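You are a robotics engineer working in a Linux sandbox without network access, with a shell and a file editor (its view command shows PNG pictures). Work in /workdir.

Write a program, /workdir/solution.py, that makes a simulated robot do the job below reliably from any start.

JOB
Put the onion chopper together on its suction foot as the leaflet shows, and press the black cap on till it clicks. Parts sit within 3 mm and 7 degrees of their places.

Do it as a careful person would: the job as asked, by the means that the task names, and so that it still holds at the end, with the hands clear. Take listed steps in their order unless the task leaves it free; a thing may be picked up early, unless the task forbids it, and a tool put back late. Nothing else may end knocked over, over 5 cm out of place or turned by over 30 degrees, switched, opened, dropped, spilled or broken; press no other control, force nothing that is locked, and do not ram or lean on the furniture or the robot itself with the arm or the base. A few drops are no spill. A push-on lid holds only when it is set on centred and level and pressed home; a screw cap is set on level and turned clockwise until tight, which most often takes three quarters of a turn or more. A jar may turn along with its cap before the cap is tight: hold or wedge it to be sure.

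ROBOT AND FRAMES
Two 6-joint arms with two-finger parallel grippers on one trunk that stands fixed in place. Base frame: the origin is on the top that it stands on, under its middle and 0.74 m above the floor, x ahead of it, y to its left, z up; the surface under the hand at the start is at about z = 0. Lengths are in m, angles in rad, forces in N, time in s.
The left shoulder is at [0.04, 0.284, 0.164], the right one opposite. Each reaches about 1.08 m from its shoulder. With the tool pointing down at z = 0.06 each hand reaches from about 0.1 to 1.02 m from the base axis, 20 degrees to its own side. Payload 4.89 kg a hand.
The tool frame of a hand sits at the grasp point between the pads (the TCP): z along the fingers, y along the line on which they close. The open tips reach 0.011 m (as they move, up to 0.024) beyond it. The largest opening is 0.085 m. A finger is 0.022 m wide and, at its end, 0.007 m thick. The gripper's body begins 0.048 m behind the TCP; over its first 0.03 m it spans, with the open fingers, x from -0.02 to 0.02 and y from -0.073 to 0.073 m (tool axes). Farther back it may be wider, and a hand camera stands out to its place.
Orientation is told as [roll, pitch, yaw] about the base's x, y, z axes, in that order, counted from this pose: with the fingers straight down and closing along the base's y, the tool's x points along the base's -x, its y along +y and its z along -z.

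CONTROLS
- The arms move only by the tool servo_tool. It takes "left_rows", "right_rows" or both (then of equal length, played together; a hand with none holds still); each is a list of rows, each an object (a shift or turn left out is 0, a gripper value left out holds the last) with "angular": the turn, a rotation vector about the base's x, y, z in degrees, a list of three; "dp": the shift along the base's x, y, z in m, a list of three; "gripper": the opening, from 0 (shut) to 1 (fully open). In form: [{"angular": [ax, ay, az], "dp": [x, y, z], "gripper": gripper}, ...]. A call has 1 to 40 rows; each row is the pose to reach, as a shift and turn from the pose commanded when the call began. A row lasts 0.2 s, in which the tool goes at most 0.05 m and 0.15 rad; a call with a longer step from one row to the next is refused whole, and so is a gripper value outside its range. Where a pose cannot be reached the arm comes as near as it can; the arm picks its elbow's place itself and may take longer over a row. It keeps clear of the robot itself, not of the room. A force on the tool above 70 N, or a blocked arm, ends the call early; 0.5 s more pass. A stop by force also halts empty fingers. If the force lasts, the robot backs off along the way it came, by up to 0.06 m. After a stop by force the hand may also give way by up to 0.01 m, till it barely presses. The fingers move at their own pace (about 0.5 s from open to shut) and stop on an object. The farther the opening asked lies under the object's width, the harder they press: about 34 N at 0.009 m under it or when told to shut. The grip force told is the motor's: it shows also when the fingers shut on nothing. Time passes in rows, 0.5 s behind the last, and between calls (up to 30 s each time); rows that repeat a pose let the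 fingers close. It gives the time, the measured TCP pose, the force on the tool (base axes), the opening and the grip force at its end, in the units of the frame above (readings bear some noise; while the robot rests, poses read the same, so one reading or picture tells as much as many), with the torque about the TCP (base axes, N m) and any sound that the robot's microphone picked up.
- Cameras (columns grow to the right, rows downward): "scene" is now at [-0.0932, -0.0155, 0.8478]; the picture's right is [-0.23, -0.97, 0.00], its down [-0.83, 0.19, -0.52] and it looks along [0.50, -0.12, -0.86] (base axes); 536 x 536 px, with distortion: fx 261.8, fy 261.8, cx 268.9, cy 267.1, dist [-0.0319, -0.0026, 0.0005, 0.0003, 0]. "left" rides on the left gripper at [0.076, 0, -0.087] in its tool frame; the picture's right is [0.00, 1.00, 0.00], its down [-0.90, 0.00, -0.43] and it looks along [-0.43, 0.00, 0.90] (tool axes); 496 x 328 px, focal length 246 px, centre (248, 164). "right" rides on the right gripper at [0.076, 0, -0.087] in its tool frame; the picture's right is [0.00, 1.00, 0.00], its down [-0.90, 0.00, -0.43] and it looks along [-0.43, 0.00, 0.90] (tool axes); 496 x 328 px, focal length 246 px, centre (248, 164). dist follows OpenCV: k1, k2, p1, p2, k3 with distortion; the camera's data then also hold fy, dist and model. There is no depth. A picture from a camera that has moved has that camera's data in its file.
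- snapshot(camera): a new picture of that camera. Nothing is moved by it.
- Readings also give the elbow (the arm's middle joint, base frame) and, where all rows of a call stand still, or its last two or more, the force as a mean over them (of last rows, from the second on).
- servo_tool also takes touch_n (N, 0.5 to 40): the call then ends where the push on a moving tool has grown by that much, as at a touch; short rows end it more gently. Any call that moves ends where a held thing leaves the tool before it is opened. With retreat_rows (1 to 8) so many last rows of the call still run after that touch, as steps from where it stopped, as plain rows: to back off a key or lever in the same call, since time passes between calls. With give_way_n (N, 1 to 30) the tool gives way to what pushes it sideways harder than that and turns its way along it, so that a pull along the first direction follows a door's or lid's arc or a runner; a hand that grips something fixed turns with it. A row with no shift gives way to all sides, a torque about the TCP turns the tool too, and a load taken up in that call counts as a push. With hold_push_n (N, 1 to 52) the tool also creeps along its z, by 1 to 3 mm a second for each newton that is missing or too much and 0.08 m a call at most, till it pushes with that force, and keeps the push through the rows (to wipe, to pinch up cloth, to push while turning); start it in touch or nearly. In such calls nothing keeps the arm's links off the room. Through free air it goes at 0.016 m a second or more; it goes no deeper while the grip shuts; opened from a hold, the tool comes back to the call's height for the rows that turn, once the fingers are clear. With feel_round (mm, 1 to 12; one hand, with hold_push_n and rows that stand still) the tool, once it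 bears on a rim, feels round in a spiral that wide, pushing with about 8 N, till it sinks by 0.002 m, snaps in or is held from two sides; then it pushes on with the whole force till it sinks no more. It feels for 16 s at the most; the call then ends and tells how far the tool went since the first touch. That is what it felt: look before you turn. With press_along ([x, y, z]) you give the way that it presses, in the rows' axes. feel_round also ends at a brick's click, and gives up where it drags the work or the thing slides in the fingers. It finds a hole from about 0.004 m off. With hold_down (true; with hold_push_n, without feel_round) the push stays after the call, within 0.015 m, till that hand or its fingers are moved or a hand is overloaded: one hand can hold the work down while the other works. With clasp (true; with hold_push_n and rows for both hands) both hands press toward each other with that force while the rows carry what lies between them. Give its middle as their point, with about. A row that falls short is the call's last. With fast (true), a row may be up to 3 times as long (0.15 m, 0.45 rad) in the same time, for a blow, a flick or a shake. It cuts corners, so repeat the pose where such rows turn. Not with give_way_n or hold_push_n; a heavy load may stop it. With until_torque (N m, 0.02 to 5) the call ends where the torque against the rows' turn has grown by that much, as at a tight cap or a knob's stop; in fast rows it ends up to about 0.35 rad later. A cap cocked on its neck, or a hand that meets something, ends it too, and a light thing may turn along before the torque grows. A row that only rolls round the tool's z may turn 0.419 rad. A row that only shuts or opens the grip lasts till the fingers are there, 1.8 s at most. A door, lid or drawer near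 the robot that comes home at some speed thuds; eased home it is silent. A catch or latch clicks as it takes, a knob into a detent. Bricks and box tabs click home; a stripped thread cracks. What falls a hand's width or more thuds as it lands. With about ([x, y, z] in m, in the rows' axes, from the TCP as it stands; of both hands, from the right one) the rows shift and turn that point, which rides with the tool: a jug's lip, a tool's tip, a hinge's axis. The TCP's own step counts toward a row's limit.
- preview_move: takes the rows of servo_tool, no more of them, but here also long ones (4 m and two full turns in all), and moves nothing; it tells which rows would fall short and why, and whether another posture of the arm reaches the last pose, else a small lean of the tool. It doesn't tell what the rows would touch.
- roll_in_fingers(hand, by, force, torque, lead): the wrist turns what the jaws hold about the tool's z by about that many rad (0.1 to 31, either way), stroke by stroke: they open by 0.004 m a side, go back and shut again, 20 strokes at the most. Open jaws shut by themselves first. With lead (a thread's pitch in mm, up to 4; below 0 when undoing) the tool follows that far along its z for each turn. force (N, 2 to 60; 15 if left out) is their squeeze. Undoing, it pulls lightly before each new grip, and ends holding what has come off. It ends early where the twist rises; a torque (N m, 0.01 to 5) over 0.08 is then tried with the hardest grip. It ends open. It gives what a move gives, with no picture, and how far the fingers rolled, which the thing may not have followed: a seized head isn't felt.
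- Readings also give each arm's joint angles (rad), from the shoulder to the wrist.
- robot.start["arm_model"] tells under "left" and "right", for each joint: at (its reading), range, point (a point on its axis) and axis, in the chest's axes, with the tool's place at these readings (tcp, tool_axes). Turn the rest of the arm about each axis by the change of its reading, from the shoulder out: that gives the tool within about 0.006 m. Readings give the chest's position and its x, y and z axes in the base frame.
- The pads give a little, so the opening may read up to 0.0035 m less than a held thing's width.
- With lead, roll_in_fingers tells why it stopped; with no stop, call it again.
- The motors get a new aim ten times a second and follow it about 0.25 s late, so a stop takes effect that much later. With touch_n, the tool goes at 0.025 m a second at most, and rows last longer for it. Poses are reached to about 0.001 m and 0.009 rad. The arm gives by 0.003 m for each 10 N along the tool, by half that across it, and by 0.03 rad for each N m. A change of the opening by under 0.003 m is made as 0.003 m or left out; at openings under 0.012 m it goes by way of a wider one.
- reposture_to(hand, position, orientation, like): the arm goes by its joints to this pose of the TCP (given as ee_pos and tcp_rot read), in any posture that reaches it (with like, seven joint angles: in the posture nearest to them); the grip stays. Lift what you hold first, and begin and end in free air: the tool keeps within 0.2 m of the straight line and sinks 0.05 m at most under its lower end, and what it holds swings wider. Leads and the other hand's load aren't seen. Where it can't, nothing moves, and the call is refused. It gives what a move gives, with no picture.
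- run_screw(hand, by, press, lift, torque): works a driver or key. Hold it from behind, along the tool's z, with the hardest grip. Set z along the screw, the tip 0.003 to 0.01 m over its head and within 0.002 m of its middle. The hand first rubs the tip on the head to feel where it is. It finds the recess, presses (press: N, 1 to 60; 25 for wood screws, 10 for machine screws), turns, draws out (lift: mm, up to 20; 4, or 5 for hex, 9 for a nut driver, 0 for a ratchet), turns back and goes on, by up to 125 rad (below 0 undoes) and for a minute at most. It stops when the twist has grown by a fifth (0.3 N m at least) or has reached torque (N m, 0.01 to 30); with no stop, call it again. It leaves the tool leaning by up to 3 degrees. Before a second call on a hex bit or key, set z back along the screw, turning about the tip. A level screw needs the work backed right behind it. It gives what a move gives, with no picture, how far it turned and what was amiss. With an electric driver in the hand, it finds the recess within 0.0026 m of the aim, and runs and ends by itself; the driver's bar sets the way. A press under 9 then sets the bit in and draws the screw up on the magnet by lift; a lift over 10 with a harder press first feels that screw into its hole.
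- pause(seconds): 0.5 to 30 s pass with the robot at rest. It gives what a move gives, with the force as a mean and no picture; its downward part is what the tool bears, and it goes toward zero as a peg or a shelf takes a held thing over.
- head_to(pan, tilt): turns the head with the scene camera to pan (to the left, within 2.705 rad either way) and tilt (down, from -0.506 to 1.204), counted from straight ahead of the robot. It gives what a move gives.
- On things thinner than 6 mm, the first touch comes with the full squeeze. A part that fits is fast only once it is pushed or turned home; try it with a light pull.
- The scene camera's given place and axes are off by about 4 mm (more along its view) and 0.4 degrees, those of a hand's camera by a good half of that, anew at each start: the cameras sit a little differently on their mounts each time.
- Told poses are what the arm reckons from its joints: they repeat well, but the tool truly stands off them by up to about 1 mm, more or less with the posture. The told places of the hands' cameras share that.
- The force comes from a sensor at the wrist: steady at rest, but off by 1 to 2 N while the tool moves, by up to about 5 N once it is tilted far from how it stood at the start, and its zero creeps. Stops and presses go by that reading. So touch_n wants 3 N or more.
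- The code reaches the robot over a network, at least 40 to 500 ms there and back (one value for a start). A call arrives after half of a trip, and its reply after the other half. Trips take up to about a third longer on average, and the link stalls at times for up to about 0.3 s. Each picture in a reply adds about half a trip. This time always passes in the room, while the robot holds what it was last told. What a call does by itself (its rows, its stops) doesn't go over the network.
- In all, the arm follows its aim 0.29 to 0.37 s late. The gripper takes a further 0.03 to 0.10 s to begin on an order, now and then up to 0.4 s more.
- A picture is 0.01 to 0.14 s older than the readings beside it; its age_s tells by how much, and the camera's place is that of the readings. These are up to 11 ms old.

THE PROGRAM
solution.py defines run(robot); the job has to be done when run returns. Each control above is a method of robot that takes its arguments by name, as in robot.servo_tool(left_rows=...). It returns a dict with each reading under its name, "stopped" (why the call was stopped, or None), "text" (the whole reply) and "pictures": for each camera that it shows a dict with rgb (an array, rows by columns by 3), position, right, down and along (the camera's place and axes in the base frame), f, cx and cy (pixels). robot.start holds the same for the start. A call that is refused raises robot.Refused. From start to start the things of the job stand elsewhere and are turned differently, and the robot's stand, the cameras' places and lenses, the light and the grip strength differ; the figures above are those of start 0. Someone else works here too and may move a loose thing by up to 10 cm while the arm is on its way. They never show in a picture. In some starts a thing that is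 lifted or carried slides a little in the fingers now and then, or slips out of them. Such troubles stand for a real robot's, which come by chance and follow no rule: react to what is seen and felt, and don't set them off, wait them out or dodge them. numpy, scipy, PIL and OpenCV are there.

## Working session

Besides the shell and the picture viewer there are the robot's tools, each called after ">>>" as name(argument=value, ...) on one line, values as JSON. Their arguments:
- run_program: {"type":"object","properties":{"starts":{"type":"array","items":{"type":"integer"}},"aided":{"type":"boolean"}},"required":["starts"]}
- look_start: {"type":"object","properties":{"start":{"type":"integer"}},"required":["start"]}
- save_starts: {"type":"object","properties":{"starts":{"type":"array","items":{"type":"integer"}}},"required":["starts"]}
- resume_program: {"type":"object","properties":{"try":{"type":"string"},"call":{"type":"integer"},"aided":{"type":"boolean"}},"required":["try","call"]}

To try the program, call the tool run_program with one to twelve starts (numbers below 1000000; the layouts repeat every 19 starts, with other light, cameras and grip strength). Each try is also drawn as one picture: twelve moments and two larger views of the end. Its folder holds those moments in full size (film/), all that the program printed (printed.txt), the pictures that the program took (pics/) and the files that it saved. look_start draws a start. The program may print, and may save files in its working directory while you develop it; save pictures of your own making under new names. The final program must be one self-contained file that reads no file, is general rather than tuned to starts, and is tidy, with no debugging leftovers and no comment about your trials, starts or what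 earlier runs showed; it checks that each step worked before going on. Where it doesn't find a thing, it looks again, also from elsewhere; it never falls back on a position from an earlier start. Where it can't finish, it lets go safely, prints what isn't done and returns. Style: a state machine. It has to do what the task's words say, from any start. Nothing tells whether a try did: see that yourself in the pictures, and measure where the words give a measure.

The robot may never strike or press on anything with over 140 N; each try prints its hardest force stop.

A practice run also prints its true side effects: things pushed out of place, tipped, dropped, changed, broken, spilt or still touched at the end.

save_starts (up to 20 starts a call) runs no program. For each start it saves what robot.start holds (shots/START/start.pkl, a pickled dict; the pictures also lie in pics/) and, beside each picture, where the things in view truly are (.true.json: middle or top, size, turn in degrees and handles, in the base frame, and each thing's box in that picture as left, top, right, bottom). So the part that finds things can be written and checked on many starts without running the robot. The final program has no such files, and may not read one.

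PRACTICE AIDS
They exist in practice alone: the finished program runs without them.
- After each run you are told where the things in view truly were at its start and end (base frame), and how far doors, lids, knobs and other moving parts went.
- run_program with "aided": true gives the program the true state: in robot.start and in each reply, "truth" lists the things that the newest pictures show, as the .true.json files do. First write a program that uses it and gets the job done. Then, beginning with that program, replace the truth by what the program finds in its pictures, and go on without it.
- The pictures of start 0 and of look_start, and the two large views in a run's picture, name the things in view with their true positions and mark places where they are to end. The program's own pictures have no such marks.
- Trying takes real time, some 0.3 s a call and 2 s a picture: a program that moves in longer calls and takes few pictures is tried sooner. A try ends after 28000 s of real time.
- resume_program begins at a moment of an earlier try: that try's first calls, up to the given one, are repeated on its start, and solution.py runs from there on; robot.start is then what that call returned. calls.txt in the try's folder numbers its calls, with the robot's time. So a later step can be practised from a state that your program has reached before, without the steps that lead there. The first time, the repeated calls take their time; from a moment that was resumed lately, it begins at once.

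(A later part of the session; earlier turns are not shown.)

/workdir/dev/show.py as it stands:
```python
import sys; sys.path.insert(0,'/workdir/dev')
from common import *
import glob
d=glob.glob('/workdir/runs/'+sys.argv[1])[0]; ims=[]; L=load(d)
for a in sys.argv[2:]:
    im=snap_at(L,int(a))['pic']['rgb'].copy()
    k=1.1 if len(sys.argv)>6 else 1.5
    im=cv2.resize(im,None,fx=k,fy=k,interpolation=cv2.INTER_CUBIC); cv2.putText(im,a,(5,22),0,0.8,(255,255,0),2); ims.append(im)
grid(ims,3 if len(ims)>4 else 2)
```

```bash
cd /workdir; cat src/30_find.py src/40_fit.py
```

```text
# ---------------------------------------------------------------------------------------------
# Finding a thing: match its drawn shape against the pixels of its colour
# ---------------------------------------------------------------------------------------------

class Search:
    """The evidence that one picture holds for one shape; 0 where the picture is blocked."""

    def __init__(self, view, shape, others):
        self.view, self.shape = view, shape
        field_of_search = view.cover([TABLE]) if shape.colour == "paper" else view.table
        self.open = view.clear & field_of_search & ~view.cover(others, 2)
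        self.evidence = np.float32((view.share(shape.colour) - 0.5) * self.open)

    def stencil(self, pose):
        """Weights that sum to +1 inside the shape and -1 on a band round it, and their corner."""
        pixels = self.view.project(apply(pose, self.shape.corners))
        band = int(np.clip(0.07 * np.ptp(pixels, axis=0).min() + 1, 2, 6))
        corner = np.int32(np.maximum(pixels.min(0) - band - 2, -250))
        width, height = np.int32(np.minimum(pixels.max(0) + band + 3, 750)) - corner
        if min(width, height) < 5:
            return None
        window = dict(corner=corner, size=(height, width))
        black = self.view.cover([apply(pose, piece) for piece in self.shape.dark], **window)
        body = self.view.cover(placed(self.shape, pose, dark=False), **window)
        if self.shape.colour == "red":
            body &= ~black
        if body.sum() < 12:
            return None
        edge = body & grown(~body, band + 1)
        around = grown(body, band) & ~body
        weights = (body / body.sum() + edge / max(edge.sum(), 1)) / 2 - around / max(around.sum(), 1)
        return np.float32(weights), corner

    def slide(self, pose, reach):
        """The best match within so many pixels, and the pose moved there."""
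        stencil = self.stencil(pose)
        if stencil is None:
            return 0.0, pose
        weights, corner = stencil
        window = crop(self.evidence, corner - reach, np.array(weights.shape[::-1]) + 2 * reach)
        _, score, _, best = cv2.minMaxLoc(cv2.matchTemplate(window, weights, cv2.TM_CCORR))
        return score, self.put_at(pose, self.view.project(apply(pose, self.shape.middle)) + best - reach)

    def put_at(self, pose, pixel, lift=0.0):
        """The pose raised by the lift, and shifted till its middle shows at the pixel."""
        middle = apply(pose, self.shape.middle)
        return moved(pose, self.view.point_at(pixel, middle[2] + lift) - middle)

    def rate(self, pose):
        """The contrast between the shape and its surround, and how much of both the picture shows."""
        stencil = self.stencil(pose)
        if stencil is None:
            return 0.0, 0.0
        weights, corner = stencil
        size = weights.shape[::-1]
        seen, sums = weights * crop(np.float32(self.open), corner, size), weights * crop(self.evidence, corner, size)
        inside, outside = seen[weights > 0].sum(), -seen[weights < 0].sum()
        if min(inside, outside) < 0.03:
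            return 0.0, 0.0
        return sums[weights > 0].sum() / inside + sums[weights < 0].sum() / outside, inside * outside

    def candidates(self, rests):
        """The best matches among these resting poses, tried on every tile that has the colour."""
        tile, found = 56, []
        least = -0.2 if self.shape.colour == "clear" else 0.0
        for top in range(0, self.view.size[0], tile):
            for left in range(0, self.view.size[1], tile):
                window = np.s_[top:top + tile, left:left + tile]
                rows, columns = np.nonzero((self.evidence[window] > least) & self.open[window])
                if len(rows) < 12:
                    continue
                pixel = np.array([left + columns.mean(), top + rows.mean()])
                tries = [self.slide(self.put_at(rest, pixel), 40) for rest in rests]
                found += sorted(tries, key=lambda match: -match[0])[:2]
        best = sorted(found, key=lambda match: -match[0])[:6]
        return [self.slide(self.slide(pose, 20)[1], 8)[1] for score, pose in best if score > 0.1]


def crop(image, corner, size):
    shift = np.float32([[1, 0, -corner[0]], [0, 1, -corner[1]]])
    return cv2.warpAffine(image, shift, (int(size[0]), int(size[1])), flags=cv2.INTER_NEAREST)


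def match(searches, pose):
    """How well a pose fits in all pictures together: 1 at best, about 0 on bare wood."""
    contrast, shown = np.transpose([search.rate(pose) for search in searches])
    return contrast @ shown / (shown.sum() + 0.2)


def climb(searches, pose, period):
    """Moves a pose over the table, and turns it, while the match grows."""
    score = match(searches, pose)
    size = np.ptp(np.vstack(searches[0].shape.pieces), axis=0).max()
    for step in (0.008, 0.004, 0.002, 0.001):
        if period and step == 0.002:
            turned = [moved(pose, (0, 0, 0, 0, 0, turn)) for turn in np.arange(0, period, 0.07)]
            score, pose = max(((match(searches, other), other) for other in turned), key=lambda each: each[0])
        steps = [(step, 0, 0), (0, step, 0)] + [(0, 0, 0, 0, 0, 2 * step / size)] * (period > 0)
        for _ in range(12):
            tries = [moved(pose, sign * np.array(way)) for way in steps for sign in (-1, 1)]
            scores = [match(searches, other) for other in tries]
            if max(scores) <= score:
                break
            score, pose = max(scores), tries[int(np.argmax(scores))]
    return score, pose


def upright_rests(name):
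    if name == "leaflet":
        return [frame(yaw=yaw) for yaw in np.arange(-0.6, 0.61, 0.15)]
    period = SHAPES[name].period
    return [frame(yaw=yaw) for yaw in np.arange(0, period or 0.1, np.pi / 12 if period > 2 else 0.4)]


def all_rests(name):
    """How a part can lie after a fall: a wide one leans on something, a slim one may turn over."""
    shape = SHAPES[name]

    def laid(degrees):
        turned = frame(roll=np.radians(degrees))
        return raised(turned, -apply(turned, shape.corners)[:, 2].min())

    rests = upright_rests(name)
    if np.ptp(shape.corners[:, 1]) > 0.04:
        return rests + [frame(yaw=yaw) @ laid(18) for yaw in np.arange(8) * np.pi / 4]
    rests += [rest @ laid(180) for rest in rests]
    for sign in (1, -1) if shape.period > np.pi else (1,):
        side = min((laid(sign * degrees) for degrees in range(80, 101)), key=lambda pose: apply(pose, shape.middle)[2])
        rests += [frame(yaw=yaw) @ side for yaw in np.arange(24) * np.pi / 12]
    return rests


def tumble(searches, pose):
    """Shifts and turns a pose every way while the match grows."""
    shape, score = searches[0].shape, match(searches, pose)
    ways = np.diag([1] * 3 + [2.5 / np.ptp(shape.corners, axis=0).max()] * 3)
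    for step in (0.006, 0.003, 0.0015):
        for _ in range(6):
            before = score
            for way in np.vstack([ways, -ways]):
                other = pose @ frame(shape.middle) @ moved(np.eye(4), step * way) @ frame(-shape.middle)
                score, pose = max((score, pose), (match(searches, other), other), key=first)
            if score == before:
                break
    return pose


def find(name, views, others, rests=None):
    """The best match for a thing and its pose; others are pieces that are known to be elsewhere."""
    searches = [Search(view, SHAPES[name], others) for view in views]
    poses = [pose for search in searches for pose in search.candidates(rests or upright_rests(name))]
    poses.sort(key=lambda pose: -match(searches, pose))
    results = [climb(searches, pose, SHAPES[name].period) for pose in poses[:2]]
    return max(results, key=lambda result: result[0], default=(0.0, None))


# ---------------------------------------------------------------------------------------------
# Measuring a thing: fit its outline to the edges in the pictures
# ---------------------------------------------------------------------------------------------

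def outline(view, shape, pose, others):
    """Points of the shape's outline and rims that the view shows, their image normals, and kinds."""
    pieces = shape.pieces + shape.dark
    loops = []
    for number, piece in enumerate(pieces):
        pixels = view.project(apply(pose, piece))
        loops.append((piece[cv2.convexHull(np.float32(pixels), returnPoints=False)[:, 0]], number))
    if apply(np.linalg.inv(pose), view.camera[:3, 3])[2] > shape.corners[:, 2].max():
        loops += [(rim, -1) for rim in shape.rims]
    blocked = np.float32(~view.clear | view.cover(others, 2))
    blocked[[0, -1]] = blocked[:, [0, -1]] = 1
    result = []
    for loop, number in loops:
        loop = np.vstack([loop, loop[:1]])
        run = np.r_[0, np.linalg.norm(np.diff(view.project(apply(pose, loop)), axis=0), axis=1).cumsum()]
        at = np.linspace(0, run[-1], int(np.clip(run[-1] / 2, 12, 400)), endpoint=False)
        points = np.transpose([np.interp(at, run, loop[:, axis]) for axis in range(3)])
        pixels = view.project(apply(pose, points))
        along = np.roll(pixels, -1, 0) - np.roll(pixels, 1, 0)
        normals = np.c_[along[:, 1], -along[:, 0]] / np.linalg.norm(along, axis=1, keepdims=True).clip(1e-6)
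        normals *= np.sign(np.sum(normals * (pixels - pixels.mean(0))))
        hidden = blocked
        if number >= 0:
            rest = [apply(pose, piece) for other, piece in enumerate(pieces) if other != number]
            hidden = np.maximum(blocked, view.cover(rest))
        shown = (view.read(hidden, (pixels + 1.5 * normals)[None])[0] < 0.3) & (view.read(blocked, pixels[None])[0] < 0.3)
        shown &= (pixels > 3).all(1) & (pixels < np.array(view.size[::-1]) - 4).all(1)
        kind = 0 if number < 0 else 1 if number < len(shape.pieces) else 2
        result.append((points[shown], normals[shown], np.full(shown.sum(), kind)))
    return [np.concatenate(column) for column in zip(*result)]


@dataclass
class Edges:
    points: np.ndarray      # on the shape
    normals: np.ndarray     # in the picture
    outer: np.ndarray       # whether a point is on the outline, not on a rim
    pixels: np.ndarray      # where its edge was found
    weights: np.ndarray

    def misses(self, view, pose, bloom, camera=None):
        """How far the drawn shape is off the edges; bloom is by how much the lens widens things."""
        drawn = view.project(apply(pose, self.points), camera)
        return np.sum((drawn - self.pixels) * self.normals, axis=1) + bloom * self.outer


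def edges(view, shape, pose, others, reach):
    """The edge found within so many pixels of each point of the shape's outline."""
    points, normals, kinds = outline(view, shape, pose, others)
    if not len(points):
        return Edges(points, normals, kinds, normals, kinds)
    pixels = view.project(apply(pose, points))
    offsets = np.arange(-reach - 1, reach + 1.01, 0.5)
    lines = pixels[:, None] + offsets[:, None] * normals[:, None]
    aside = normals[:, None, ::-1] * [1, -1]

    def slope(image):
        profile = np.mean([view.read(image, lines + k * aside) for k in (-1, 0, 1)], axis=0)
        return profile[:, 2:] - profile[:, :-2]

    strength = np.linalg.norm(slope(view.rgb), axis=2)
    offsets = offsets[1:-1]
    if reach > 2:
        fall = np.where(kinds[:, None] == 2, -slope(view.share("black")), -slope(view.share(shape.colour)))
        strength = np.where(kinds[:, None] > 0, np.sqrt(strength * 80 * fall.clip(0.002)), strength)
    peak = 1 + np.argmax((strength * np.exp(-0.5 * (offsets / (1.5 * reach)) ** 2))[:, 1:-1], axis=1)
    before, top, after = [strength[np.arange(len(peak)), peak + k] for k in (-1, 0, 1)]
    fine = 0.5 * (after - before) / np.maximum(2 * top - before - after, 1e-6)
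    found = pixels + (offsets[peak] + 0.5 * fine.clip(-1, 1))[:, None] * normals
    return Edges(points, normals, kinds > 0, found, ramp(top, 1, 5) * (abs(fine) < 1.5))


def solve(residuals, weights, spread, start, scale):
    """Robust least squares; spread is how far each unknown is expected to lie from zero."""
    free = np.nonzero(spread)[0]
    unknowns = start.copy()
    for _ in range(4):
        errors = residuals(unknowns)
        slopes = np.transpose([(residuals(unknowns + 1e-5 * np.eye(len(start))[k]) - errors) / 1e-5
                               for k in free])
        weighted = slopes.T * 0.3 * weights / (1 + (errors / scale) ** 2) ** 2
        stiffness = 1 / spread[free] ** 2
        unknowns[free] -= np.linalg.solve(weighted @ slopes + np.diag(stiffness),
                                          weighted @ errors + stiffness * unknowns[free])
    return unknowns


def fit(views, shape, guess, spread, others=(), reaches=(7, 4, 2, 1.5)):
    """Refines a pose by shifts and turns in its own axes; also gives the share of edges that agree."""
    def pose_for(unknowns):
        return guess @ moved(np.eye(4), unknowns[:6])

    def residuals(unknowns):
        return np.concatenate([each.misses(view, pose_for(unknowns), unknowns[6]) for view, each in zip(views, found)])

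    unknowns = np.zeros(7)
    for reach in reaches:
        found = [edges(view, shape, pose_for(unknowns), others, reach) for view in views]
        weights = np.concatenate([each.weights for each in found])
        if len(weights) < 12:
            return 0.0, guess
        unknowns = solve(residuals, weights, np.r_[spread, 0.3], unknowns, 0.3 + 0.4 * reach)
    return np.mean(weights * (abs(residuals(unknowns)) < 0.8)), pose_for(unknowns)


def best_fit(views, shape, guesses, spread, others=()):
    """The best of the fits from these guesses; the first guess stands unless another is clearly better."""
    results = [fit(views, shape, guess, spread, others, (4, 2, 1.5)) for guess in guesses]
    results += [fit(views, shape, guess, spread, others, (14, 7, 4, 2, 1.5))
                for guess in (guesses[0], max(results, key=first)[1])]
    best = max(results, key=first)
    return results[0] if results[0][0] > best[0] - 0.06 else fit(views, shape, best[1], spread, others, (2, 1.5))


def measure_hold(view, name, hold):
    """How well a held part is seen, and its pose in the tool's frame, where it may have slid."""
    shape = SHAPES[name]
    turns = (0, -0.15, 0.15, -0.3, 0.3) if shape.period > 2 else (0,)
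    slides = [frame((0, 0, down)) @ hold @ frame(yaw=turn) for down in (0, 0.004, 0.008, 0.012) for turn in turns]
    slides += [frame((side * along, 0, 0.002), pitch=side * tip) @ hold for side in (-1, 1)
               for along, tip in ((0.004, 0), (0.008, 0), (0, 0.07), (0, 0.15), (0, 0.25))]
    spread = [0.0015, 0.001, 0.002, 0, 0.03, 0.05 * (len(turns) > 1)]
    agreement, pose = best_fit([view], shape, [view.tool @ slide for slide in slides], spread)
    pose = np.linalg.inv(view.tool) @ pose
    return agreement, moved(pose, (0, hold[1, 3] - pose[1, 3], 0))


def locate(name, views, others):
    """The edge agreement and the pose of a part that may lie anyhow, and on top of other things."""
    shape, rests = SHAPES[name], all_rests(name)
    searches = [Search(view, shape, others) for view in views]
    poses = [search.put_at(pose, search.view.project(apply(pose, shape.middle)), lift)
             for search in searches for pose in search.candidates(rests)[:3] for lift in np.arange(0, 0.15, 0.008)]
    if not poses:
        return 0.0, None
    middle = apply(max(poses, key=lambda pose: match(searches, pose)), shape.middle)
    guesses = [moved(rest, middle - apply(rest, shape.middle)) for rest in rests]
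    guesses.sort(key=lambda pose: -match(searches, pose))
    spread = [0.01] * 3 + [0.3, 0.3, 0.3 * bool(shape.period)]
    guesses = guesses[:6] + [tumble(searches, guess) for guess in guesses[:6]]
    fits = [fit(views, shape, guess, spread, others, (14, 7, 4, 2, 1.5)) for guess in guesses]
    agreement, pose = max(fits, key=lambda each: each[0] + 0.02 * each[1][2, 2])
    corners, standing = apply(pose, shape.corners), frame((*pose[:2, 3], 0), yaw_of(pose))
    if abs(corners - apply(standing, shape.corners)).max() < 0.003:
        return agreement, standing
    return agreement, raised(pose, max(0.0, -corners[:, 2].min()))


def calibrate(views, shape, guess, others):
    """Finds how one camera sits on its mount, and where a round fixed thing stands in its views."""
    def residuals(unknowns):
        mount, pose = moved(np.eye(4), unknowns[:6]), moved(guess, [*unknowns[6:8], 0])
        return np.concatenate([each.misses(view, pose, unknowns[8], view.told @ mount)
                               for view, each in zip(views, found)])

    unknowns = np.zeros(9)
    for reach in (7, 4, 2, 1.5):
        for view in views:
            view.mount = moved(np.eye(4), unknowns[:6])
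        found = [edges(view, shape, moved(guess, [*unknowns[6:8], 0]), others, reach) for view in views]
        weights = np.concatenate([each.weights for each in found])
        unknowns = solve(residuals, weights, np.array([0.002] * 3 + [0.003] * 3 + [0.02, 0.02, 0.1]),
                         unknowns, 0.3 + 0.4 * reach)
    agreement = np.mean(weights * (abs(residuals(unknowns)) < 0.8))
    return agreement, moved(np.eye(4), unknowns[:6]), moved(guess, [*unknowns[6:8], 0])
```

```bash
cd /workdir; cat src/50_arms.py src/60_plan.py
```

```text
# ---------------------------------------------------------------------------------------------
# Moving the arms
# ---------------------------------------------------------------------------------------------

WRIST_LENGTH = 0.242    # from the wrist's middle to the TCP
WRIST_OFFSET = 0.133    # of the wrist from the plane of the arm


def wrist_of(hand, tool):
    """How far the wrist is from the arm's base, and the heading of the arm."""
    offset = (tool[:3, 3] - WRIST_LENGTH * tool[:3, 2])[:2] - ARM_BASE[hand]
    distance = np.linalg.norm(offset)
    return distance, np.arctan2(offset[1], offset[0]) + SIDE[hand] * np.arcsin(min(1, WRIST_OFFSET / distance))


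def twist_of(hand, tool):
    """About the angle of the last joint."""
    return wrap(yaw_of(tool @ FINGERS_DOWN) - wrist_of(hand, tool)[1])


def path(hand, start, goal, step):
    """Poses on a straight line, bent round the arm's base where needed, that spare the wrist."""
    def numbers(tool):
        x, y = tool[:2, 3] - ARM_BASE[hand]
        roll, pitch, _ = Rotation.from_matrix((tool @ FINGERS_DOWN)[:3, :3]).as_euler("xyz")
        yaw = wrist_of(hand, tool)[1] + twist_of(hand, tool)
        return np.array([np.hypot(x, y), np.arctan2(y, x), tool[2, 3], yaw, pitch, roll])

    line = np.linspace(numbers(start), numbers(goal), 200)
    swing = abs(line[:, 1] - line[0, 1]) + 1e-9
    radius = np.minimum(line[:, 0], 0.36)
    if swing[-1] < np.pi:
        chord = np.sin(swing[-1]) / (np.sin(swing) / line[-1, 0] + np.sin(swing[::-1]) / line[0, 0])
        radius = np.maximum(radius, chord if swing[-1] > 0.001 else line[:, 0])
    radius[[0, -1]] = line[[0, -1], 0]
    line[:, :2] = ARM_BASE[hand] + radius[:, None] * np.c_[np.cos(line[:, 1]), np.sin(line[:, 1])]
    change = np.diff(line, axis=0)
    effort = np.maximum(np.linalg.norm(change[:, :3], axis=1) / step, abs(change[:, 3:]).sum(1) / 0.14)
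    rows = np.r_[0, np.cumsum(effort + 1e-9)]
    at = np.linspace(0, rows[-1], int(rows[-1]) + 2)[1:]
    return [tool_frame(row[:3], *row[3:]) for row in np.transpose([np.interp(at, rows, each) for each in line.T])]


def rows_for(start, poses):
    """Rows for the robot; their rotation vectors run on smoothly past half a turn."""
    rows, last = [], np.zeros(3)
    for pose in poses:
        turn = Rotation.from_matrix(pose[:3, :3] @ start[:3, :3].T).as_rotvec()
        axis = turn / max(np.linalg.norm(turn), 1e-9)
        turn += 2 * np.pi * round(axis @ (last - turn) / (2 * np.pi)) * axis
        rows.append({"dp": (pose[:3, 3] - start[:3, 3]).tolist(), "angular": np.degrees(turn).tolist()})
        last = turn
    return rows


class Setback(Exception):
    """A step did not work."""


class Arms:
    """The robot's controls, with the newest reading."""

    def __init__(self, robot):
        self.robot, self.reading = robot, robot.start
        self.aim = {hand: self.tool(hand) for hand in HANDS}    # the poses last commanded
        self.mount = {hand: np.eye(4) for hand in HANDS}
        self.held_width = None                                  # of the part in the fingers
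        self.heard = ""

    def tool(self, hand):
        return told_tool(self.reading, hand)

    def opening(self, hand):
        return self.reading[hand + "_grip_width"]

    def servo(self, hand, rows, **options):
        """Plays the rows; gives by how much the tool is off the last of them."""
        self.reading = self.robot.servo_tool(**{hand + "_rows": rows}, **options)
        self.heard += str(self.reading.get("heard", ""))
        aim = moved(self.aim[hand], [*rows[-1].get("dp", (0, 0, 0)), *np.radians(rows[-1].get("angular", (0, 0, 0)))])
        error = difference(aim, self.tool(hand))
        miss = np.linalg.norm(error * (1, 1, 1, 0.1, 0.1, 0.1))
        self.aim[hand] = moved(aim, error * (0.25 if miss < 0.002 and not self.reading["stopped"] else 1))
        if self.held_width and self.opening(hand) < 0.5 * self.held_width:
            self.held_width = None
            raise Setback("it slipped out of the fingers")
        return miss

    def follow(self, hand, poses, **options):
        """Takes the tool through these poses; tells whether it arrived."""
        for row in range(0, len(poses), 38):
            batch = poses[row:row + 38]
            miss = self.servo(hand, rows_for(self.aim[hand], batch + batch[-1:]), **options)
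            if miss > 0.005 or self.reading["stopped"]:
                return False
        return True

    def move(self, hand, goal, step=0.03, **options):
        return self.follow(hand, path(hand, self.aim[hand], goal, step), **options)

    def rise(self, hand, height):
        if self.aim[hand][2, 3] < height:
            self.move(hand, at_height(self.aim[hand], height), step=0.02)

    def settle(self, hand, goal):
        """Moves gently to a nearby pose."""
        if not (self.move(hand, goal, step=0.01) or self.move(hand, goal, step=0.01)):
            raise Setback("the hand was held up")

    def reaches(self, hand, poses):
        text = self.robot.preview_move(**{hand + "_rows": rows_for(self.aim[hand], poses)})["text"]
        return "fall short" not in text

    def set_fingers(self, hand, opening):
        self.held_width = None
        self.servo(hand, [{"gripper": min(1.0, opening / FULL_OPENING)}] * 3)

    def has_clicked(self):
        return "snap" in self.heard or "click" in self.heard

    def look(self, hand):
        picture = self.robot.snapshot(camera=hand)["pictures"][hand]
        return View(picture, hand, self.reading, self.mount[hand])


# ---------------------------------------------------------------------------------------------
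# Keeping clear of things
# ---------------------------------------------------------------------------------------------

HAND_BODY = [lathe((40, -78), (45, -100), (45, -290), sides=12),
             slab(28, (20, -120), (20, -85), (70, -68), (98, -80), (85, -120))]


def surface(piece, spacing=0.004):
    """Points spread over the surface of a convex piece."""
    points = []
    for a, b, c in piece[ConvexHull(piece).simplices]:
        across, along = [np.linspace(0, 1, int(length / spacing) + 2) for length in
                         (np.linalg.norm(c - b), max(np.linalg.norm(b - a), np.linalg.norm(c - a)))]
        points.append((a + along[:, None, None] * (b - a + across[:, None] * (c - b))).reshape(-1, 3))
    points = np.vstack(points)
    return points[np.unique(np.round(points / spacing), axis=0, return_index=True)[1]]


@lru_cache(maxsize=None)
def surface_of(name):
    points = np.vstack([surface(piece, 0.008 if name == "leaflet" else 0.004)
                        for piece in placed(SHAPES[name], np.eye(4))])
    open_top = (points[:, 2] > 0.079) & (np.hypot(points[:, 0], points[:, 1]) < 0.057)
    return points[~open_top] if name == "bowl" else points


class Solid:
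    """Convex pieces that move together."""

    def __init__(self, pieces):
        self.corners = np.vstack(pieces)
        self.hulls = [(piece.min(0), piece.max(0), np.unique(ConvexHull(piece).equations.round(6), axis=0))
                      for piece in pieces]

    def lowest(self, pose):
        return apply(pose, self.corners)[:, 2].min()

    def clearance(self, pose, points, limit=0.03):
        """The gap to the nearest of these points, up to the limit."""
        points = (points - pose[:3, 3]) @ pose[:3, :3]
        points = points[((points > self.corners.min(0) - limit) & (points < self.corners.max(0) + limit)).all(1)]
        gap = limit
        for low, high, planes in self.hulls:
            near = points[((points > low - gap) & (points < high + gap)).all(1)]
            gap = (near @ planes[:, :3].T + planes[:, 3]).max(1).min(initial=gap)
            if gap < 0:
                break
        return gap


@lru_cache(maxsize=None)
def empty_hand(opening):
    return Solid(finger_pieces(opening) + HAND_BODY)


def loaded_hand(opening, name, hold):
    return Solid(finger_pieces(opening) + HAND_BODY + placed(SHAPES[name], hold))


FOREARM_END = Solid([slab(125, *[(58 * np.cos(turn), 58 * np.sin(turn)) for turn in np.arange(8) * np.pi / 4])])


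def wrist_is_clear(hand, tool, things):
    """Whether the joint at the forearm's end, which hangs low when the tool leans, clears table and things."""
    axes = frame(yaw=wrist_of(hand, tool)[1])
    link = np.cross(axes[:3, 1], tool[:3, 2])
    joint = tool[:3, 3] - WRIST_LENGTH * tool[:3, 2] + 0.1 * link / np.linalg.norm(link)
    housing = moved(axes, joint + SIDE[hand] * WRIST_OFFSET / 2 * axes[:3, 1])
    return joint[2] > 0.07 and FOREARM_END.clearance(housing, things) > 0.01


def route(hand, start, goal, solid, things, robot, ground_gap):
    """Poses from start to goal that rise no more than the things and the robot's parts on the way demand."""
    def is_free(pose):
        return (solid.clearance(pose, things) > 0.022 and solid.clearance(pose, robot, 0.005) > 0.002
                and wrist_is_clear(hand, pose, things))

    line = [start] + path(hand, start, goal, 0.035)
    least_height = ground_gap + max(pose[2, 3] - solid.lowest(pose) for pose in line)
    needs = []
    for pose in line:
        height = 0.45
        while height > least_height and is_free(at_height(pose, height - 0.015)):
            height = max(height - 0.015, least_height)
        needs.append(height)
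    if max(needs) >= 0.45:
        return None
    needs[0], needs[-1] = max(needs[0], start[2, 3]), max(needs[-1], goal[2, 3])
    heights = np.minimum(np.maximum.accumulate(needs), np.maximum.accumulate(needs[::-1])[::-1])
    poses = [start]
    for pose, height in zip(line[1:] + [None], [*np.maximum(heights[:-1], heights[1:]), goal[2, 3]]):
        if abs(height - poses[-1][2, 3]) > 0.001:
            poses += path(hand, poses[-1], at_height(poses[-1], height), 0.03)
            poses.append(poses[-1])
        if pose is not None:
            poses.append(at_height(pose, height))
    return poses[1:]


# ---------------------------------------------------------------------------------------------
# The leaflet's steps, and the ways to hold each part
# ---------------------------------------------------------------------------------------------

@dataclass
class Grip:
    tips: float                 # height of the fingertips over the part's underside
    width: float
    along: float = 0.0          # distance from the part's axis; only a grip on the axis serves to fit it
    yaws: tuple = (0,)
    most_lean: float = np.pi
    cost: float = 0.0


@dataclass
class Step:
    name: str
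    seat: float                 # height of the part's underside in the finished chopper
    entry: float                # height above which its underside meets nothing
    grips: list
    yaw: float = 0.0            # against the spindle, as the leaflet draws it

    @property
    def keyed(self):
        """Whether its bore is square."""
        return SHAPES[self.name].period >= np.pi


SPINDLE_TOP = 0.144
PADDLE_GRIPS = [Grip(0.005, 0.029), Grip(0.012, 0.029, yaws=np.arange(3, 10) * np.pi / 12, cost=5)]
STEPS = [
    Step("bowl", 0.016, 0.029, [Grip(0.022, 0.006, most_lean=0.15)]),
    Step("spindle", 0.020, 0.062, [Grip(0.092, 0.014), Grip(0.07, 0.014, cost=1)]),
    Step("green", 0.026, SPINDLE_TOP, PADDLE_GRIPS, yaw=np.pi / 2),
    Step("spacer", 0.046, SPINDLE_TOP, [Grip(0.002, 0.031)]),
    Step("orange", 0.060, SPINDLE_TOP, PADDLE_GRIPS),
    Step("guard", 0.080, SPINDLE_TOP, [Grip(0.004, 0.0305, most_lean=0.8)]),
    Step("lid", 0.088, SPINDLE_TOP, [Grip(0.014, 0.038, most_lean=0.8)]),
    Step("crank", 0.118, SPINDLE_TOP, [Grip(0.002, 0.029, yaws=(0, np.pi)),
                                       Grip(0.001, 0.018, along=0.034, yaws=(0, np.pi)),
                                       Grip(0.02, 0.02, along=KNOB_AT * MM, yaws=np.arange(8) * np.pi / 4)],
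         yaw=-np.pi / 2),
    Step("cap", 0.135, SPINDLE_TOP, [Grip(0.002, 0.026)]),
]
STEP_NAMES = [step.name for step in STEPS]

# Angles between the fingers and a part's axis. The greater ones serve for a part that has fallen over.
LEANS = [0] + [sign * lean for lean in (0.15, 0.3, 0.5, 0.65, 0.8, 1.3, 1.6, 1.9, 2.2) for sign in (1, -1)]
MOST_LEAN_TO_FIT = 0.55
MOST_LEAN_TO_STAND = 1.0
RELEASE_GAP = 0.014


@dataclass
class Grasp:
    hand: str
    hold: np.ndarray            # the part's pose in the tool's frame
    width: float
    opening: float              # of the fingers on their way down
    direct: bool                # whether the part can be fitted without setting it down and gripping anew

    def tool_at(self, pose):
        return pose @ np.linalg.inv(self.hold)

    def lean_at(self, pose):
        return lean_of(self.tool_at(pose) @ FINGERS_DOWN)

    @property
    def can_stand_it(self):
        return self.lean_at(np.eye(4)) < MOST_LEAN_TO_STAND


def turns_of(name):
    """The turns about its axis after which a part is as good as before."""
    return [frame(yaw=yaw) for yaw in np.arange(0, 2 * np.pi - 0.01, SHAPES[name].period or np.pi / 8)]


def stand_ins(name, pose):
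    """The poses that a part can be taken to have. One that lies on its side rolls till it fits the fingers."""
    if SHAPES[name].period < np.pi and lean_of(pose) > 0.8:
        pose = pose @ frame(yaw=np.arctan2(pose[2, 1], pose[2, 0]))
    ends = [pose, pose @ frame(0.014 * UP, roll=np.pi)] if name == "spacer" else [pose]
    return [end @ turn for end in ends for turn in turns_of(name)]


def grasps_of(step, hand):
    """Every way for a hand to hold the part, with its cost."""
    for grip in step.grips:
        for yaw, lean, spare in product(grip.yaws, LEANS, (0.026, RELEASE_GAP)):
            if abs(lean) <= grip.most_lean:
                pads = (grip.along, 0, grip.tips + 0.009 * np.cos(lean) + 0.011 * abs(np.sin(lean)))
                tool = tool_frame(pads, yaw, lean) @ frame((0.009 - fingertip_reach(grip.width)) * UP)
                direct = not grip.along and abs(lean) < MOST_LEAN_TO_FIT
                cost = grip.cost + 2 * abs(lean) + 20 * (0.026 - spare) + 2 * (not direct) + 5 * (abs(lean) > MOST_LEAN_TO_STAND)
                yield cost, Grasp(hand, np.linalg.inv(tool), grip.width, grip.width + spare, direct)


def awkwardness(hand, tool):
    """Grows as a pose nears the ends of the arm's reach; infinite beyond them."""
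    distance, twist = wrist_of(hand, tool)[0], abs(twist_of(hand, tool))
    lean, roll = lean_of(tool @ FINGERS_DOWN), abs(tool[2, 1])
    if not 0.22 < distance < 0.92 or twist > 2.85 or lean > 1.05 or roll > 0.45:
        return np.inf
    return ramp(-distance, -0.3, -0.24) + distance + ramp(distance, 0.8, 0.92) + 0.1 * twist + 2 * lean + 4 * roll


def other_than(hand):
    return HANDS[1 - HANDS.index(hand)]


def parking_pose(hand):
    """Behind the arm's base, where it leaves the whole table to the other arm."""
    place = ARM_BASE[hand] + 0.4 * np.array([np.cos(2.55), SIDE[hand] * np.sin(2.55)])
    return tool_frame((*place, 0.36), SIDE[hand] * 0.9)


# Rounds of places from which the left hand looks over the table, as (x, y, yaw, pitch); the right mirrors them.
OUTLOOKS = [[(0.46, 0.4, 0, 0.3), (0.24, 0.13, -0.3, 0.445), (0.48, 0.06, 0, 0.3)],
            [(0.34, 0.62, -0.8, 0.3), (0.42, 0.24, -2.0, 0.2), (0.3, -0.05, -0.9, 0.3)]]


# ---------------------------------------------------------------------------------------------
# What is known of the table, and the plans that follow from it
# ---------------------------------------------------------------------------------------------

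class Scene:
    def __init__(self, reading):
        self.poses = {}             # of all things but the part in the hand
        self.foot = {}              # as each arm reckons it
        self.spindle_yaw = 0.0
        self.around = {}            # for each hand, points on the robot with the other arm parked
        for hand in HANDS:
            self.note_robot(hand, robot_pieces(reading, ()))

    def note_robot(self, hand, pieces):
        self.around[hand] = np.vstack([surface(piece, 0.008) for piece in pieces])

    def pieces(self, names):
        return [piece for name in names if name in self.poses for piece in placed(SHAPES[name], self.poses[name])]

    def points(self, names):
        return np.vstack([np.empty((0, 3))] + [apply(self.poses[name], surface_of(name))
                                               for name in names if name in self.poses])

    def all_but(self, *left_out):
        return [name for name in self.poses if name not in left_out]

    def lookalikes(self, name):
        """The pieces of other things that could be taken for this part by their colour."""
        colour = SHAPES[name].colour
        if colour == "clear":
            return self.pieces(self.all_but(name))
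        alike = [other for other in self.all_but(name) if SHAPES[other].colour in (colour, "paper")]
        return self.pieces(alike + ["crank"] * (name == "spindle"))

    def pickups(self, step, where):
        """Grasps with room for the hand, cheapest first, each with the turn of the part that it is meant for."""
        queue, order, poses = [], count(), stand_ins(step.name, where)
        for hand in HANDS:
            for cost, grasp in grasps_of(step, hand):
                for pose in poses:
                    queue.append((cost + awkwardness(hand, grasp.tool_at(pose)), next(order), False, grasp, pose))
        heapify(queue)
        things = self.points(self.all_but(step.name))
        obstacles = {hand: np.vstack([things, self.around[hand]]) for hand in HANDS}
        while queue and queue[0][0] < np.inf:
            cost, _, checked, grasp, pose = heappop(queue)
            if checked:
                yield grasp, pose
                continue
            lift = max(0.0, 0.001 - empty_hand(grasp.width).lowest(grasp.tool_at(pose)))    # off the table
            tool, solid = raised(grasp.tool_at(pose), lift), empty_hand(grasp.opening)
            gap = min(solid.clearance(raised(tool, up), obstacles[grasp.hand], 0.015) for up in (0, 0.03, 0.06))
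            if gap > 0.002 and lift < 0.008 and wrist_is_clear(grasp.hand, tool, things):
                grasp = replace(grasp, hold=np.linalg.inv(tool) @ pose)
                if grasp.direct:
                    seat_cost = self.seats(step, grasp)[0][0]
                    grasp = replace(grasp, direct=seat_cost < np.inf)
                    cost += 0.3 * seat_cost if grasp.direct else 3
                heappush(queue, (cost + 150 * (0.015 - gap + lift), next(order), True, grasp, pose))

    def seats(self, step, grasp):
        """The equally good turns of the part in its seat, each with its cost for the hand, cheapest first."""
        seat = self.foot[grasp.hand] @ frame(step.seat * UP, self.spindle_yaw + step.yaw)
        obstacles = np.vstack([self.points(["leaflet"]), self.around[grasp.hand]])
        solid, options = empty_hand(grasp.width + RELEASE_GAP), []
        for turn in turns_of(step.name):
            tool = grasp.tool_at(seat @ turn)
            options.append((awkwardness(grasp.hand, tool) + 100 * (0.02 - solid.clearance(tool, obstacles, 0.02)),
                            seat @ turn))
        return sorted(options, key=first)

    def stopping_height(self, step, grasp, seat):
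        """How far over the seat the palm or the fingers come to the spindle or the bowl; below 0 if they don't."""
        fitted = [name for name in ("bowl", "spindle") if STEP_NAMES.index(name) < STEP_NAMES.index(step.name)]
        obstacles, solid = self.points(fitted), empty_hand(grasp.width + RELEASE_GAP)
        height = step.entry - step.seat
        while height > -0.004 and solid.clearance(grasp.tool_at(raised(seat, height - 0.002)), obstacles) > 0.005:
            height -= 0.002
        return height

    def free_spots(self, step, grasp, near):
        """Poses on the open table for the held part, best first: upright, else lying where it can be righted."""
        things, rest, options = self.points(self.poses), np.eye(4), []
        obstacles = np.vstack([things, self.around[grasp.hand]])
        solid = loaded_hand(grasp.width + RELEASE_GAP, step.name, grasp.hold)
        if not grasp.can_stand_it:
            rest = min((pose for side in all_rests(step.name) if lean_of(side) < 2
                        for pose in stand_ins(step.name, side)), key=grasp.lean_at)
        for place in product(np.arange(0.22, 0.52, 0.03), np.arange(-0.48, 0.49, 0.03)):
            room = np.linalg.norm(obstacles[:, :2] - place, axis=1).min()
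            if room > 0.04 and min(np.linalg.norm(base - place) for base in ARM_BASE.values()) > 0.28:
                for yaw in np.arange(8) * np.pi / 4:
                    pose = frame((*place, 0), yaw) @ rest
                    options.append((40 * max(0.11 - room, 0) + 2 * np.linalg.norm(near[:2] - place)
                                    + awkwardness(grasp.hand, grasp.tool_at(pose)), pose))
        for cost, pose in sorted(options, key=first):
            tool = grasp.tool_at(pose)
            if cost < np.inf and solid.clearance(tool, obstacles) > 0.012 and wrist_is_clear(grasp.hand, tool, things):
                if grasp.can_stand_it or sum(then.can_stand_it for then, _ in islice(self.pickups(step, pose), 3)) == 3:
                    yield pose
```

```bash
cd /workdir; cat dev/mk.sh dev/rec.py dev/loc.py dev/rv.sh; ls; ls runs 2>/dev/null | tail -30; cat dev/x4.py; cat dev/common.py
```

```text
#!/bin/bash
cd /workdir; cat src/*.py dev/rec.py > solution.py; python3 -m py_compile solution.py && rm -rf __pycache__


# ---- development recorder ----
import time as _time, pickle as _pickle
class _Rec:
    def __init__(s, robot):
        s._r = robot; s.start = robot.start; s.Refused = robot.Refused; s.log = [('start', {}, robot.start)]; s.n = 0
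    def note(s, tag, **k): s.log.append(('note', dict(k, tag=tag), {}))
    def __getattr__(s, n):
        f = getattr(s._r, n)
        def g(**k):
            o = f(**k); s.log.append((n, k, o)); s.n += 1
            if n == 'preview_move' and 'fall short' in o['text']: log('  unreachable', o['text'][:150].replace('\n', ' '))
            if o.get('heard'): log('  heard', o['heard'])
            if o.get('stopped') and 'as much as was asked' not in o['stopped']: log('  STOPPED', o['stopped'][:90])
            if o.get('truth'):
                _truth.update({_SHORT.get(t['name'], t['name']): t for t in o['truth']})
            return o
        return g
_SHORT={'crank chopper bowl':'bowl','square spindle':'spindle','green paddle':'green','spacer ring':'spacer','orange paddle':'orange','splash guard':'guard','crank chopper lid':'lid','spindle cap':'cap'}
_lines = []; _rec = None; _truth = {}; _depth = [0]; _job = None
def log(*a, **k):
    def f(x):
        if isinstance(x, (float, np.floating)): return f'{x:.2f}'
        if isinstance(x, np.ndarray): return '[' + ' '.join(f'{v:.1f}' if abs(x).max() > 1 else f'{v:.3f}' for v in x.ravel()) + ']'
        return str(x)
    _lines.append(f'{_rec.n:3d} ' + ' '.join(map(f, a))); _rec.note(_lines[-1], **k)
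def _delta(a, b):
    d = np.linalg.inv(a) @ b
    return np.r_[d[:3, 3] * 1000, np.degrees(cv2.Rodrigues(d[:3, :3])[0].ravel())].round(1) + 1e-9
def _fmt(v): return '[' + ' '.join(f'{x:.1f}' for x in v) + ']'
def _wrap(name, say):
    f = globals()[name]
    def g(*a, **k):
        _depth[0] += 1; t = _time.process_time()
        try: o = f(*a, **k)
        finally: _depth[0] -= 1
        if not _depth[0]: say(o, *a, **k)
        return o
    globals()[name] = g
def _nm(shape): return next((n for n, s in SHAPES.items() if s is shape), 'shaft')
_wrap('find', lambda o, name, views, *a, **k: log('  find', name, len(views), o[0], None if o[1] is None else o[1][:3, 3] * 1000, None if o[1] is None else np.degrees(lean_of(o[1]))))
_wrap('fit', lambda o, views, shape, guess, *a, **k: log('  fit', _nm(shape), o[0], _fmt(_delta(guess, o[1])), pose=o[1]))
_wrap('best_fit', lambda o, views, shape, guesses, *a, **k: log('  bestfit', _nm(shape), o[0], _fmt(_delta(guesses[0], o[1])), np.degrees(yaw_of(o[1])), _truth.get('spindle', {}).get('yaw'), pose=o[1]))
_wrap('measure_hold', lambda o, view, name, hold: log('  hold', name, o[0], _fmt(_delta(hold, o[1])), hold=hold))
_wrap('calibrate', lambda o, *a: log('  cal', o[0], o[2][:2, 3] * 1000, mount=o[1], foot=o[2], hand=a[0][0].hand))
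def _say_locate(o, name, views, others):
    t = _truth.get(name, {}); h = np.ptp(SHAPES[name].corners, axis=0) / 2 + SHAPES[name].corners.min(0)
    log('  locate', name, len(views), o[0], *(() if o[1] is None else (apply(o[1], h) * 1000, np.degrees(lean_of(o[1])))), 'true', np.array(t.get('centre', [0])) * 1000, t.get('tilt'), others=others, truth=t, count=len(views), pose=o[1])
_wrap('locate', _say_locate)
def _state(name):
    f = getattr(Assembly, name)
    def g(self):
        t = _time.process_time()
        try: o = f(self)
        except Exception as e:
            log(name.upper(), 'RAISED', repr(e)[:200]); raise
        x = []
        if name == 'approach' and o is State.AIM:
            tool = self.grasp.tool_at(self.scene.poses[self.step.name])
            x = [self.step.name, self.hand, tool[:3, 3], 'lean', lean_of(tool @ FINGERS_DOWN), 'twist', twist_of(self.hand, tool), round(self.grasp.opening * 1000), self.grasp.direct]
        if name == 'thread': x = ['short', ((self.arms.tool(self.hand) @ self.grasp.hold)[2, 3] - self.step.seat) * 1000]
        log(name.upper(), '->', o.name, *x, f'cpu {_time.process_time() - t:.1f}')
        return o
    setattr(Assembly, name, g)
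for _s in State:
    if _s is not State.END: _state(_s.name.lower())
_run = run
def run(robot):
    global _rec
    _rec = _Rec(robot); _lines.clear()
    try: _run(_rec)
    finally:
        _pickle.dump(_rec.log, open('log.pkl', 'wb')); open('log.txt', 'w').write('\n'.join(_lines) + '\n')
from common import *
import glob,time
np.set_printoptions(precision=1,suppress=True)
def cases(*pats):
    for d in sorted(sum([glob.glob('/workdir/runs/'+p) for p in pats],[])):
        L=load(d); C=calls(L)
        for i,k,w,M in notes(L,'locate'):
            if not k['count'] or not k['truth']: continue
            idx=[j for j in range(i+1) if C[j][0]=='snapshot'][-k['count']:]
            yield d.split('/')[-1],w[0],w[2],[vat(L,j,M) for j in idx],[p for p in k['others'] if w[2] not in ('spindle','cap') or not (p[:,2].max()<0.006)],k['truth']
def err(name,p,t):
    c=SHAPES[name].corners; h=(c.min(0)+c.max(0))/2
    return (apply(p,h)-t['centre'])*1000
if __name__=='__main__':
    names=[a for a in sys.argv[1:] if a in SHAPES]
    for d,n,name,V,others,t in cases(*[a for a in sys.argv[1:] if a not in SHAPES]):
        if names and name not in names: continue
        t0=time.time(); a,p=locate(name,V,others)
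        print(d,n,name,len(V),'%.2f'%a,*(() if p is None else (err(name,p,t),'tilt %.0f'%np.degrees(lean_of(p)))),'true',t['tilt'],'z',t['centre'][2],'%.0fs'%(time.time()-t0),flush=True)
#!/bin/bash
for d in /workdir/runs/$1; do echo == $(basename $d); grep -E 'DROP|SKIP|PRINT|locate|STOPPED|APPROACH ->.*(False|lean 0.[1-9]|lean 1)|INSPECT -> CHECK|SET_DOWN|CHECK ->' $d/log.txt | grep -v 'test drop' | sed -e 's/cpu.*//' -e 's/APPROACH -> AIM/grasp/' -e 's/CHECK -> .*/ok/' -e 's/the held thing left.*/slip/' | cut -c1-130; done
__pycache__
bak
dev
pics
runs
shots
solution.py
src
start0
019_start51
019_start52
019_start53
019_start54
019_start55
019_start56
020_start57
020_start58
020_start59
020_start63
020_start64
020_start69
020_start70
020_start71
020_start72
020_start73
020_start74
020_start75
021_start60
021_start61
021_start62
021_start65
022_start66
022_start67
022_start68
023_start76
023_start77
023_start78
023_start79
023_start80


# ---- contrived landings ----
_rng = np.random.default_rng(); _left = dict.fromkeys(STEP_NAMES, 1); MOST_TRIES = 7
_carry = Assembly.carry
def _carry2(self):
    name, scene = self.step.name, self.scene
    if not _left[name]: return _carry(self)
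    _left[name] -= 1; self.tries = 0
    here = self.arms.tool(self.hand) @ self.grasp.hold
    for _ in range(30):
        a = _rng.uniform(0, 6.28); u = np.array([np.cos(a), np.sin(a), 0])
        if name in ('bowl', 'guard', 'lid') or _rng.random() < 0.15:
            loose = [n for n in scene.poses if n not in self.fixed and n != 'spindle'] + ['foot'] * (6 if name == 'bowl' else 0)
            if not loose: return _carry(self)
            on = _rng.choice(loose); top = scene.points([on])[:, 2].max()
            pose = frame(scene.poses[on][:3, 3] + u * _rng.uniform(0.015, 0.1 if on == 'foot' else 0.045) + (top + 0.015) * UP, yaw_of(here))
        else:
            spot = next(islice(scene.free_spots(self.step, self.grasp, here[:3, 3] + u * 0.15), 0, None))
            tilt = _rng.choice([-1, 1]) * (0.6 if name == 'spindle' else 0.9)
            pose = frame(spot[:3, 3] + 0.05 * UP, _rng.uniform(0, 6.28))
            pose = pose @ (frame(roll=tilt) if name in ('green', 'orange', 'crank') else frame(pitch=tilt))
        tool = self.grasp.tool_at(pose)
        if abs(twist_of(self.hand, tool)) < 2.6 and loaded_hand(self.grasp.width + 0.02, name, self.grasp.hold).clearance(tool, scene.points(scene.poses)) > 0.006 and self.travel(tool): break
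    else: return _carry(self)
    self.arms.set_fingers(self.hand, self.grasp.width + (0.05 if name in ('spindle', 'crank') else 0.02))
    log('DROP', name); raise Setback('test drop')
Assembly.carry = _carry2
_finish, _check = Assembly.finish, Assembly.check
def _finish2(self):
    if len(self.todo) < 2: return _finish(self)
    if self.arms.held_width: _finish(self)
    log('SKIP', self.step.name)
    if self.step.name in ('bowl', 'spindle'): return _finish(self)
    self.todo.pop(0); self.tries = 0; _left['skipped'] = 1; return State.APPROACH
def _check2(self):
    try: return _check(self)
    except Setback:
        if 'skipped' not in _left: raise
        self.scene.poses[self.step.name] = self.seat; self.todo.pop(0); self.tries = 0
        return State.APPROACH if self.todo else State.END
Assembly.finish, Assembly.check = _finish2, _check2
print = lambda *a: log('PRINT', *a)
import sys,glob,types,pickle
sys.path.insert(0,'/workdir/dev')
from data import *
def build(files=None):
    src=''.join(open(f).read() for f in sorted(glob.glob('/workdir/src/*.py')))
    open('/workdir/dev/sol.py','w').write(src)
build()
from sol import *
import sol
def view(s,mount=None):
    h=s['hand']; r=s['read']
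    return View(s['pic'],h,r,np.eye(4) if mount is None else mount)
def up(v,k=2): return cv2.resize(np.clip(v.rgb,0,255).astype(np.uint8),None,fx=k,fy=k,interpolation=cv2.INTER_CUBIC)
def draw(v,im,pieces,k=2,col=(0,255,255)):
    for p in pieces:
        px=(v.project(p)+0.5)*k-0.5
        cv2.polylines(im,[cv2.convexHull(np.int32(np.clip(px,-4000,4000)*16))],True,col,1,cv2.LINE_AA,4)
def grid(ims,n,name='/workdir/pics/b.png'):
    H=max(i.shape[0] for i in ims);W=max(i.shape[1] for i in ims)
    ims=[np.pad(i,((0,H-i.shape[0]),(0,W-i.shape[1]),(0,0))) for i in ims]
    ims=ims+[ims[0]*0]*(-len(ims)%n)
    cv2.imwrite(name,np.vstack([np.hstack(ims[i:i+n]) for i in range(0,len(ims),n)])[...,::-1])
def old(run):
    return [dict(hand=h,pic=p,read=r,tag=t) for t,h,p,r in pickle.load(open(f'/workdir/runs/{run}/log.pkl','rb'))]
def notes(L,tag):
    """yields (index of last snapshot, note dict, words, mounts) for notes with this tag"""
    i=-1; M={}; s=None
    for n,k,o in L:
        if n!='note':
            i+=1
            if n=='snapshot': s=i
            continue
        w=k['tag'].split()
        if w[1]=='cal': M[k['hand']]=k['mount']
        if w[1]==tag: yield s,k,w,dict(M)
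def vat(L,i,M):
    s=snap_at(L,i); v=view(s,M.get(s['hand'])); v.truth=s['truth']; return v
```

```bash
cd /workdir; sed -n '/^55[0-9]/,/^66[0-9]/p' runs/023_start80/log.txt | cut -c1-150 | head -70; cd dev; python3 show.py 023_start80 565 569
```

```text
555   locate spacer 4 0.87 [302.6 27.1 7.4] 178.42 true [303.0 26.0 7.0] 180
555 INSPECT -> APPROACH cpu 4.8
557 APPROACH -> AIM spacer left [0.300 0.028 0.028] lean 0.16 twist 0.01 57 True cpu 1.4
558   fit spacer 0.65 [0.0 -0.1 0.0 0.0 0.0 0.0]
558 AIM -> GRIP cpu 0.0
562 GRIP -> CARRY cpu 0.0
564 CARRY -> THREAD cpu 0.2
565   hold spacer 0.69 [2.8 0.0 -3.0 0.0 -3.9 0.0]
569   hold spacer 0.78 [4.4 0.0 -0.5 0.0 -3.8 0.0]
573   hold spacer 0.75 [-1.0 0.0 0.5 0.0 -0.6 0.0]
577   hold spacer 0.84 [-0.5 0.0 0.4 0.0 -6.0 0.0]
581   hold spacer 0.76 [-1.3 0.0 0.5 0.0 -0.5 0.0]
585   hold spacer 0.75 [-1.0 0.0 0.4 0.0 -4.8 0.0]
589   hold spacer 0.78 [-0.6 0.0 0.4 0.0 -5.1 0.0]
593   hold spacer 0.75 [-0.7 0.0 0.6 0.0 -5.5 0.0]
597   hold spacer 0.80 [-1.1 0.0 0.5 0.0 -4.6 0.0]
601   hold spacer 0.78 [-0.7 0.0 0.6 0.0 -5.5 0.0]
605   hold spacer 0.77 [-0.7 0.0 0.5 0.0 -6.0 0.0]
609   hold spacer 0.78 [-0.9 0.0 0.7 0.0 -5.7 0.0]
613   hold spacer 0.84 [-0.8 0.0 0.7 0.0 -5.7 0.0]
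617   hold spacer 0.78 [-1.0 0.0 0.7 0.0 -5.6 0.0]
621   hold spacer 0.70 [-0.8 0.0 1.5 0.0 -6.0 0.0]
625   hold spacer 0.73 [-0.6 0.0 1.5 0.0 -0.9 0.0]
629   hold spacer 0.78 [-0.2 0.0 1.8 0.0 -5.8 0.0]
633   hold spacer 0.73 [0.2 0.0 1.7 0.0 -5.7 0.0]
637   hold spacer 0.74 [0.1 0.0 2.0 0.0 -5.7 0.0]
641   hold spacer 0.81 [-0.2 0.0 2.3 0.0 -6.2 0.0]
645   hold spacer 0.74 [0.3 0.0 2.2 0.0 -5.7 0.0]
645 THREAD RAISED Setback('it does not go on')
645 PRINT THREAD (spacer): it does not go on
645 RECOVER -> SET_DOWN cpu 0.0
648   hold spacer 0.51 [0.9 0.0 0.3 0.0 0.5 0.0]
653 SET_DOWN -> APPROACH cpu 0.7
655 APPROACH -> AIM spacer left [0.250 0.090 0.026] lean 0.00 twist -0.09 57 True cpu 0.3
656   find spacer 1 0.56 [244.3 96.9 0.0] 0.00
656   fit spacer 0.80 [-0.7 0.2 0.0 0.0 0.0 0.0]
656 AIM -> GRIP cpu 0.0
660 GRIP -> CARRY cpu 0.0
```

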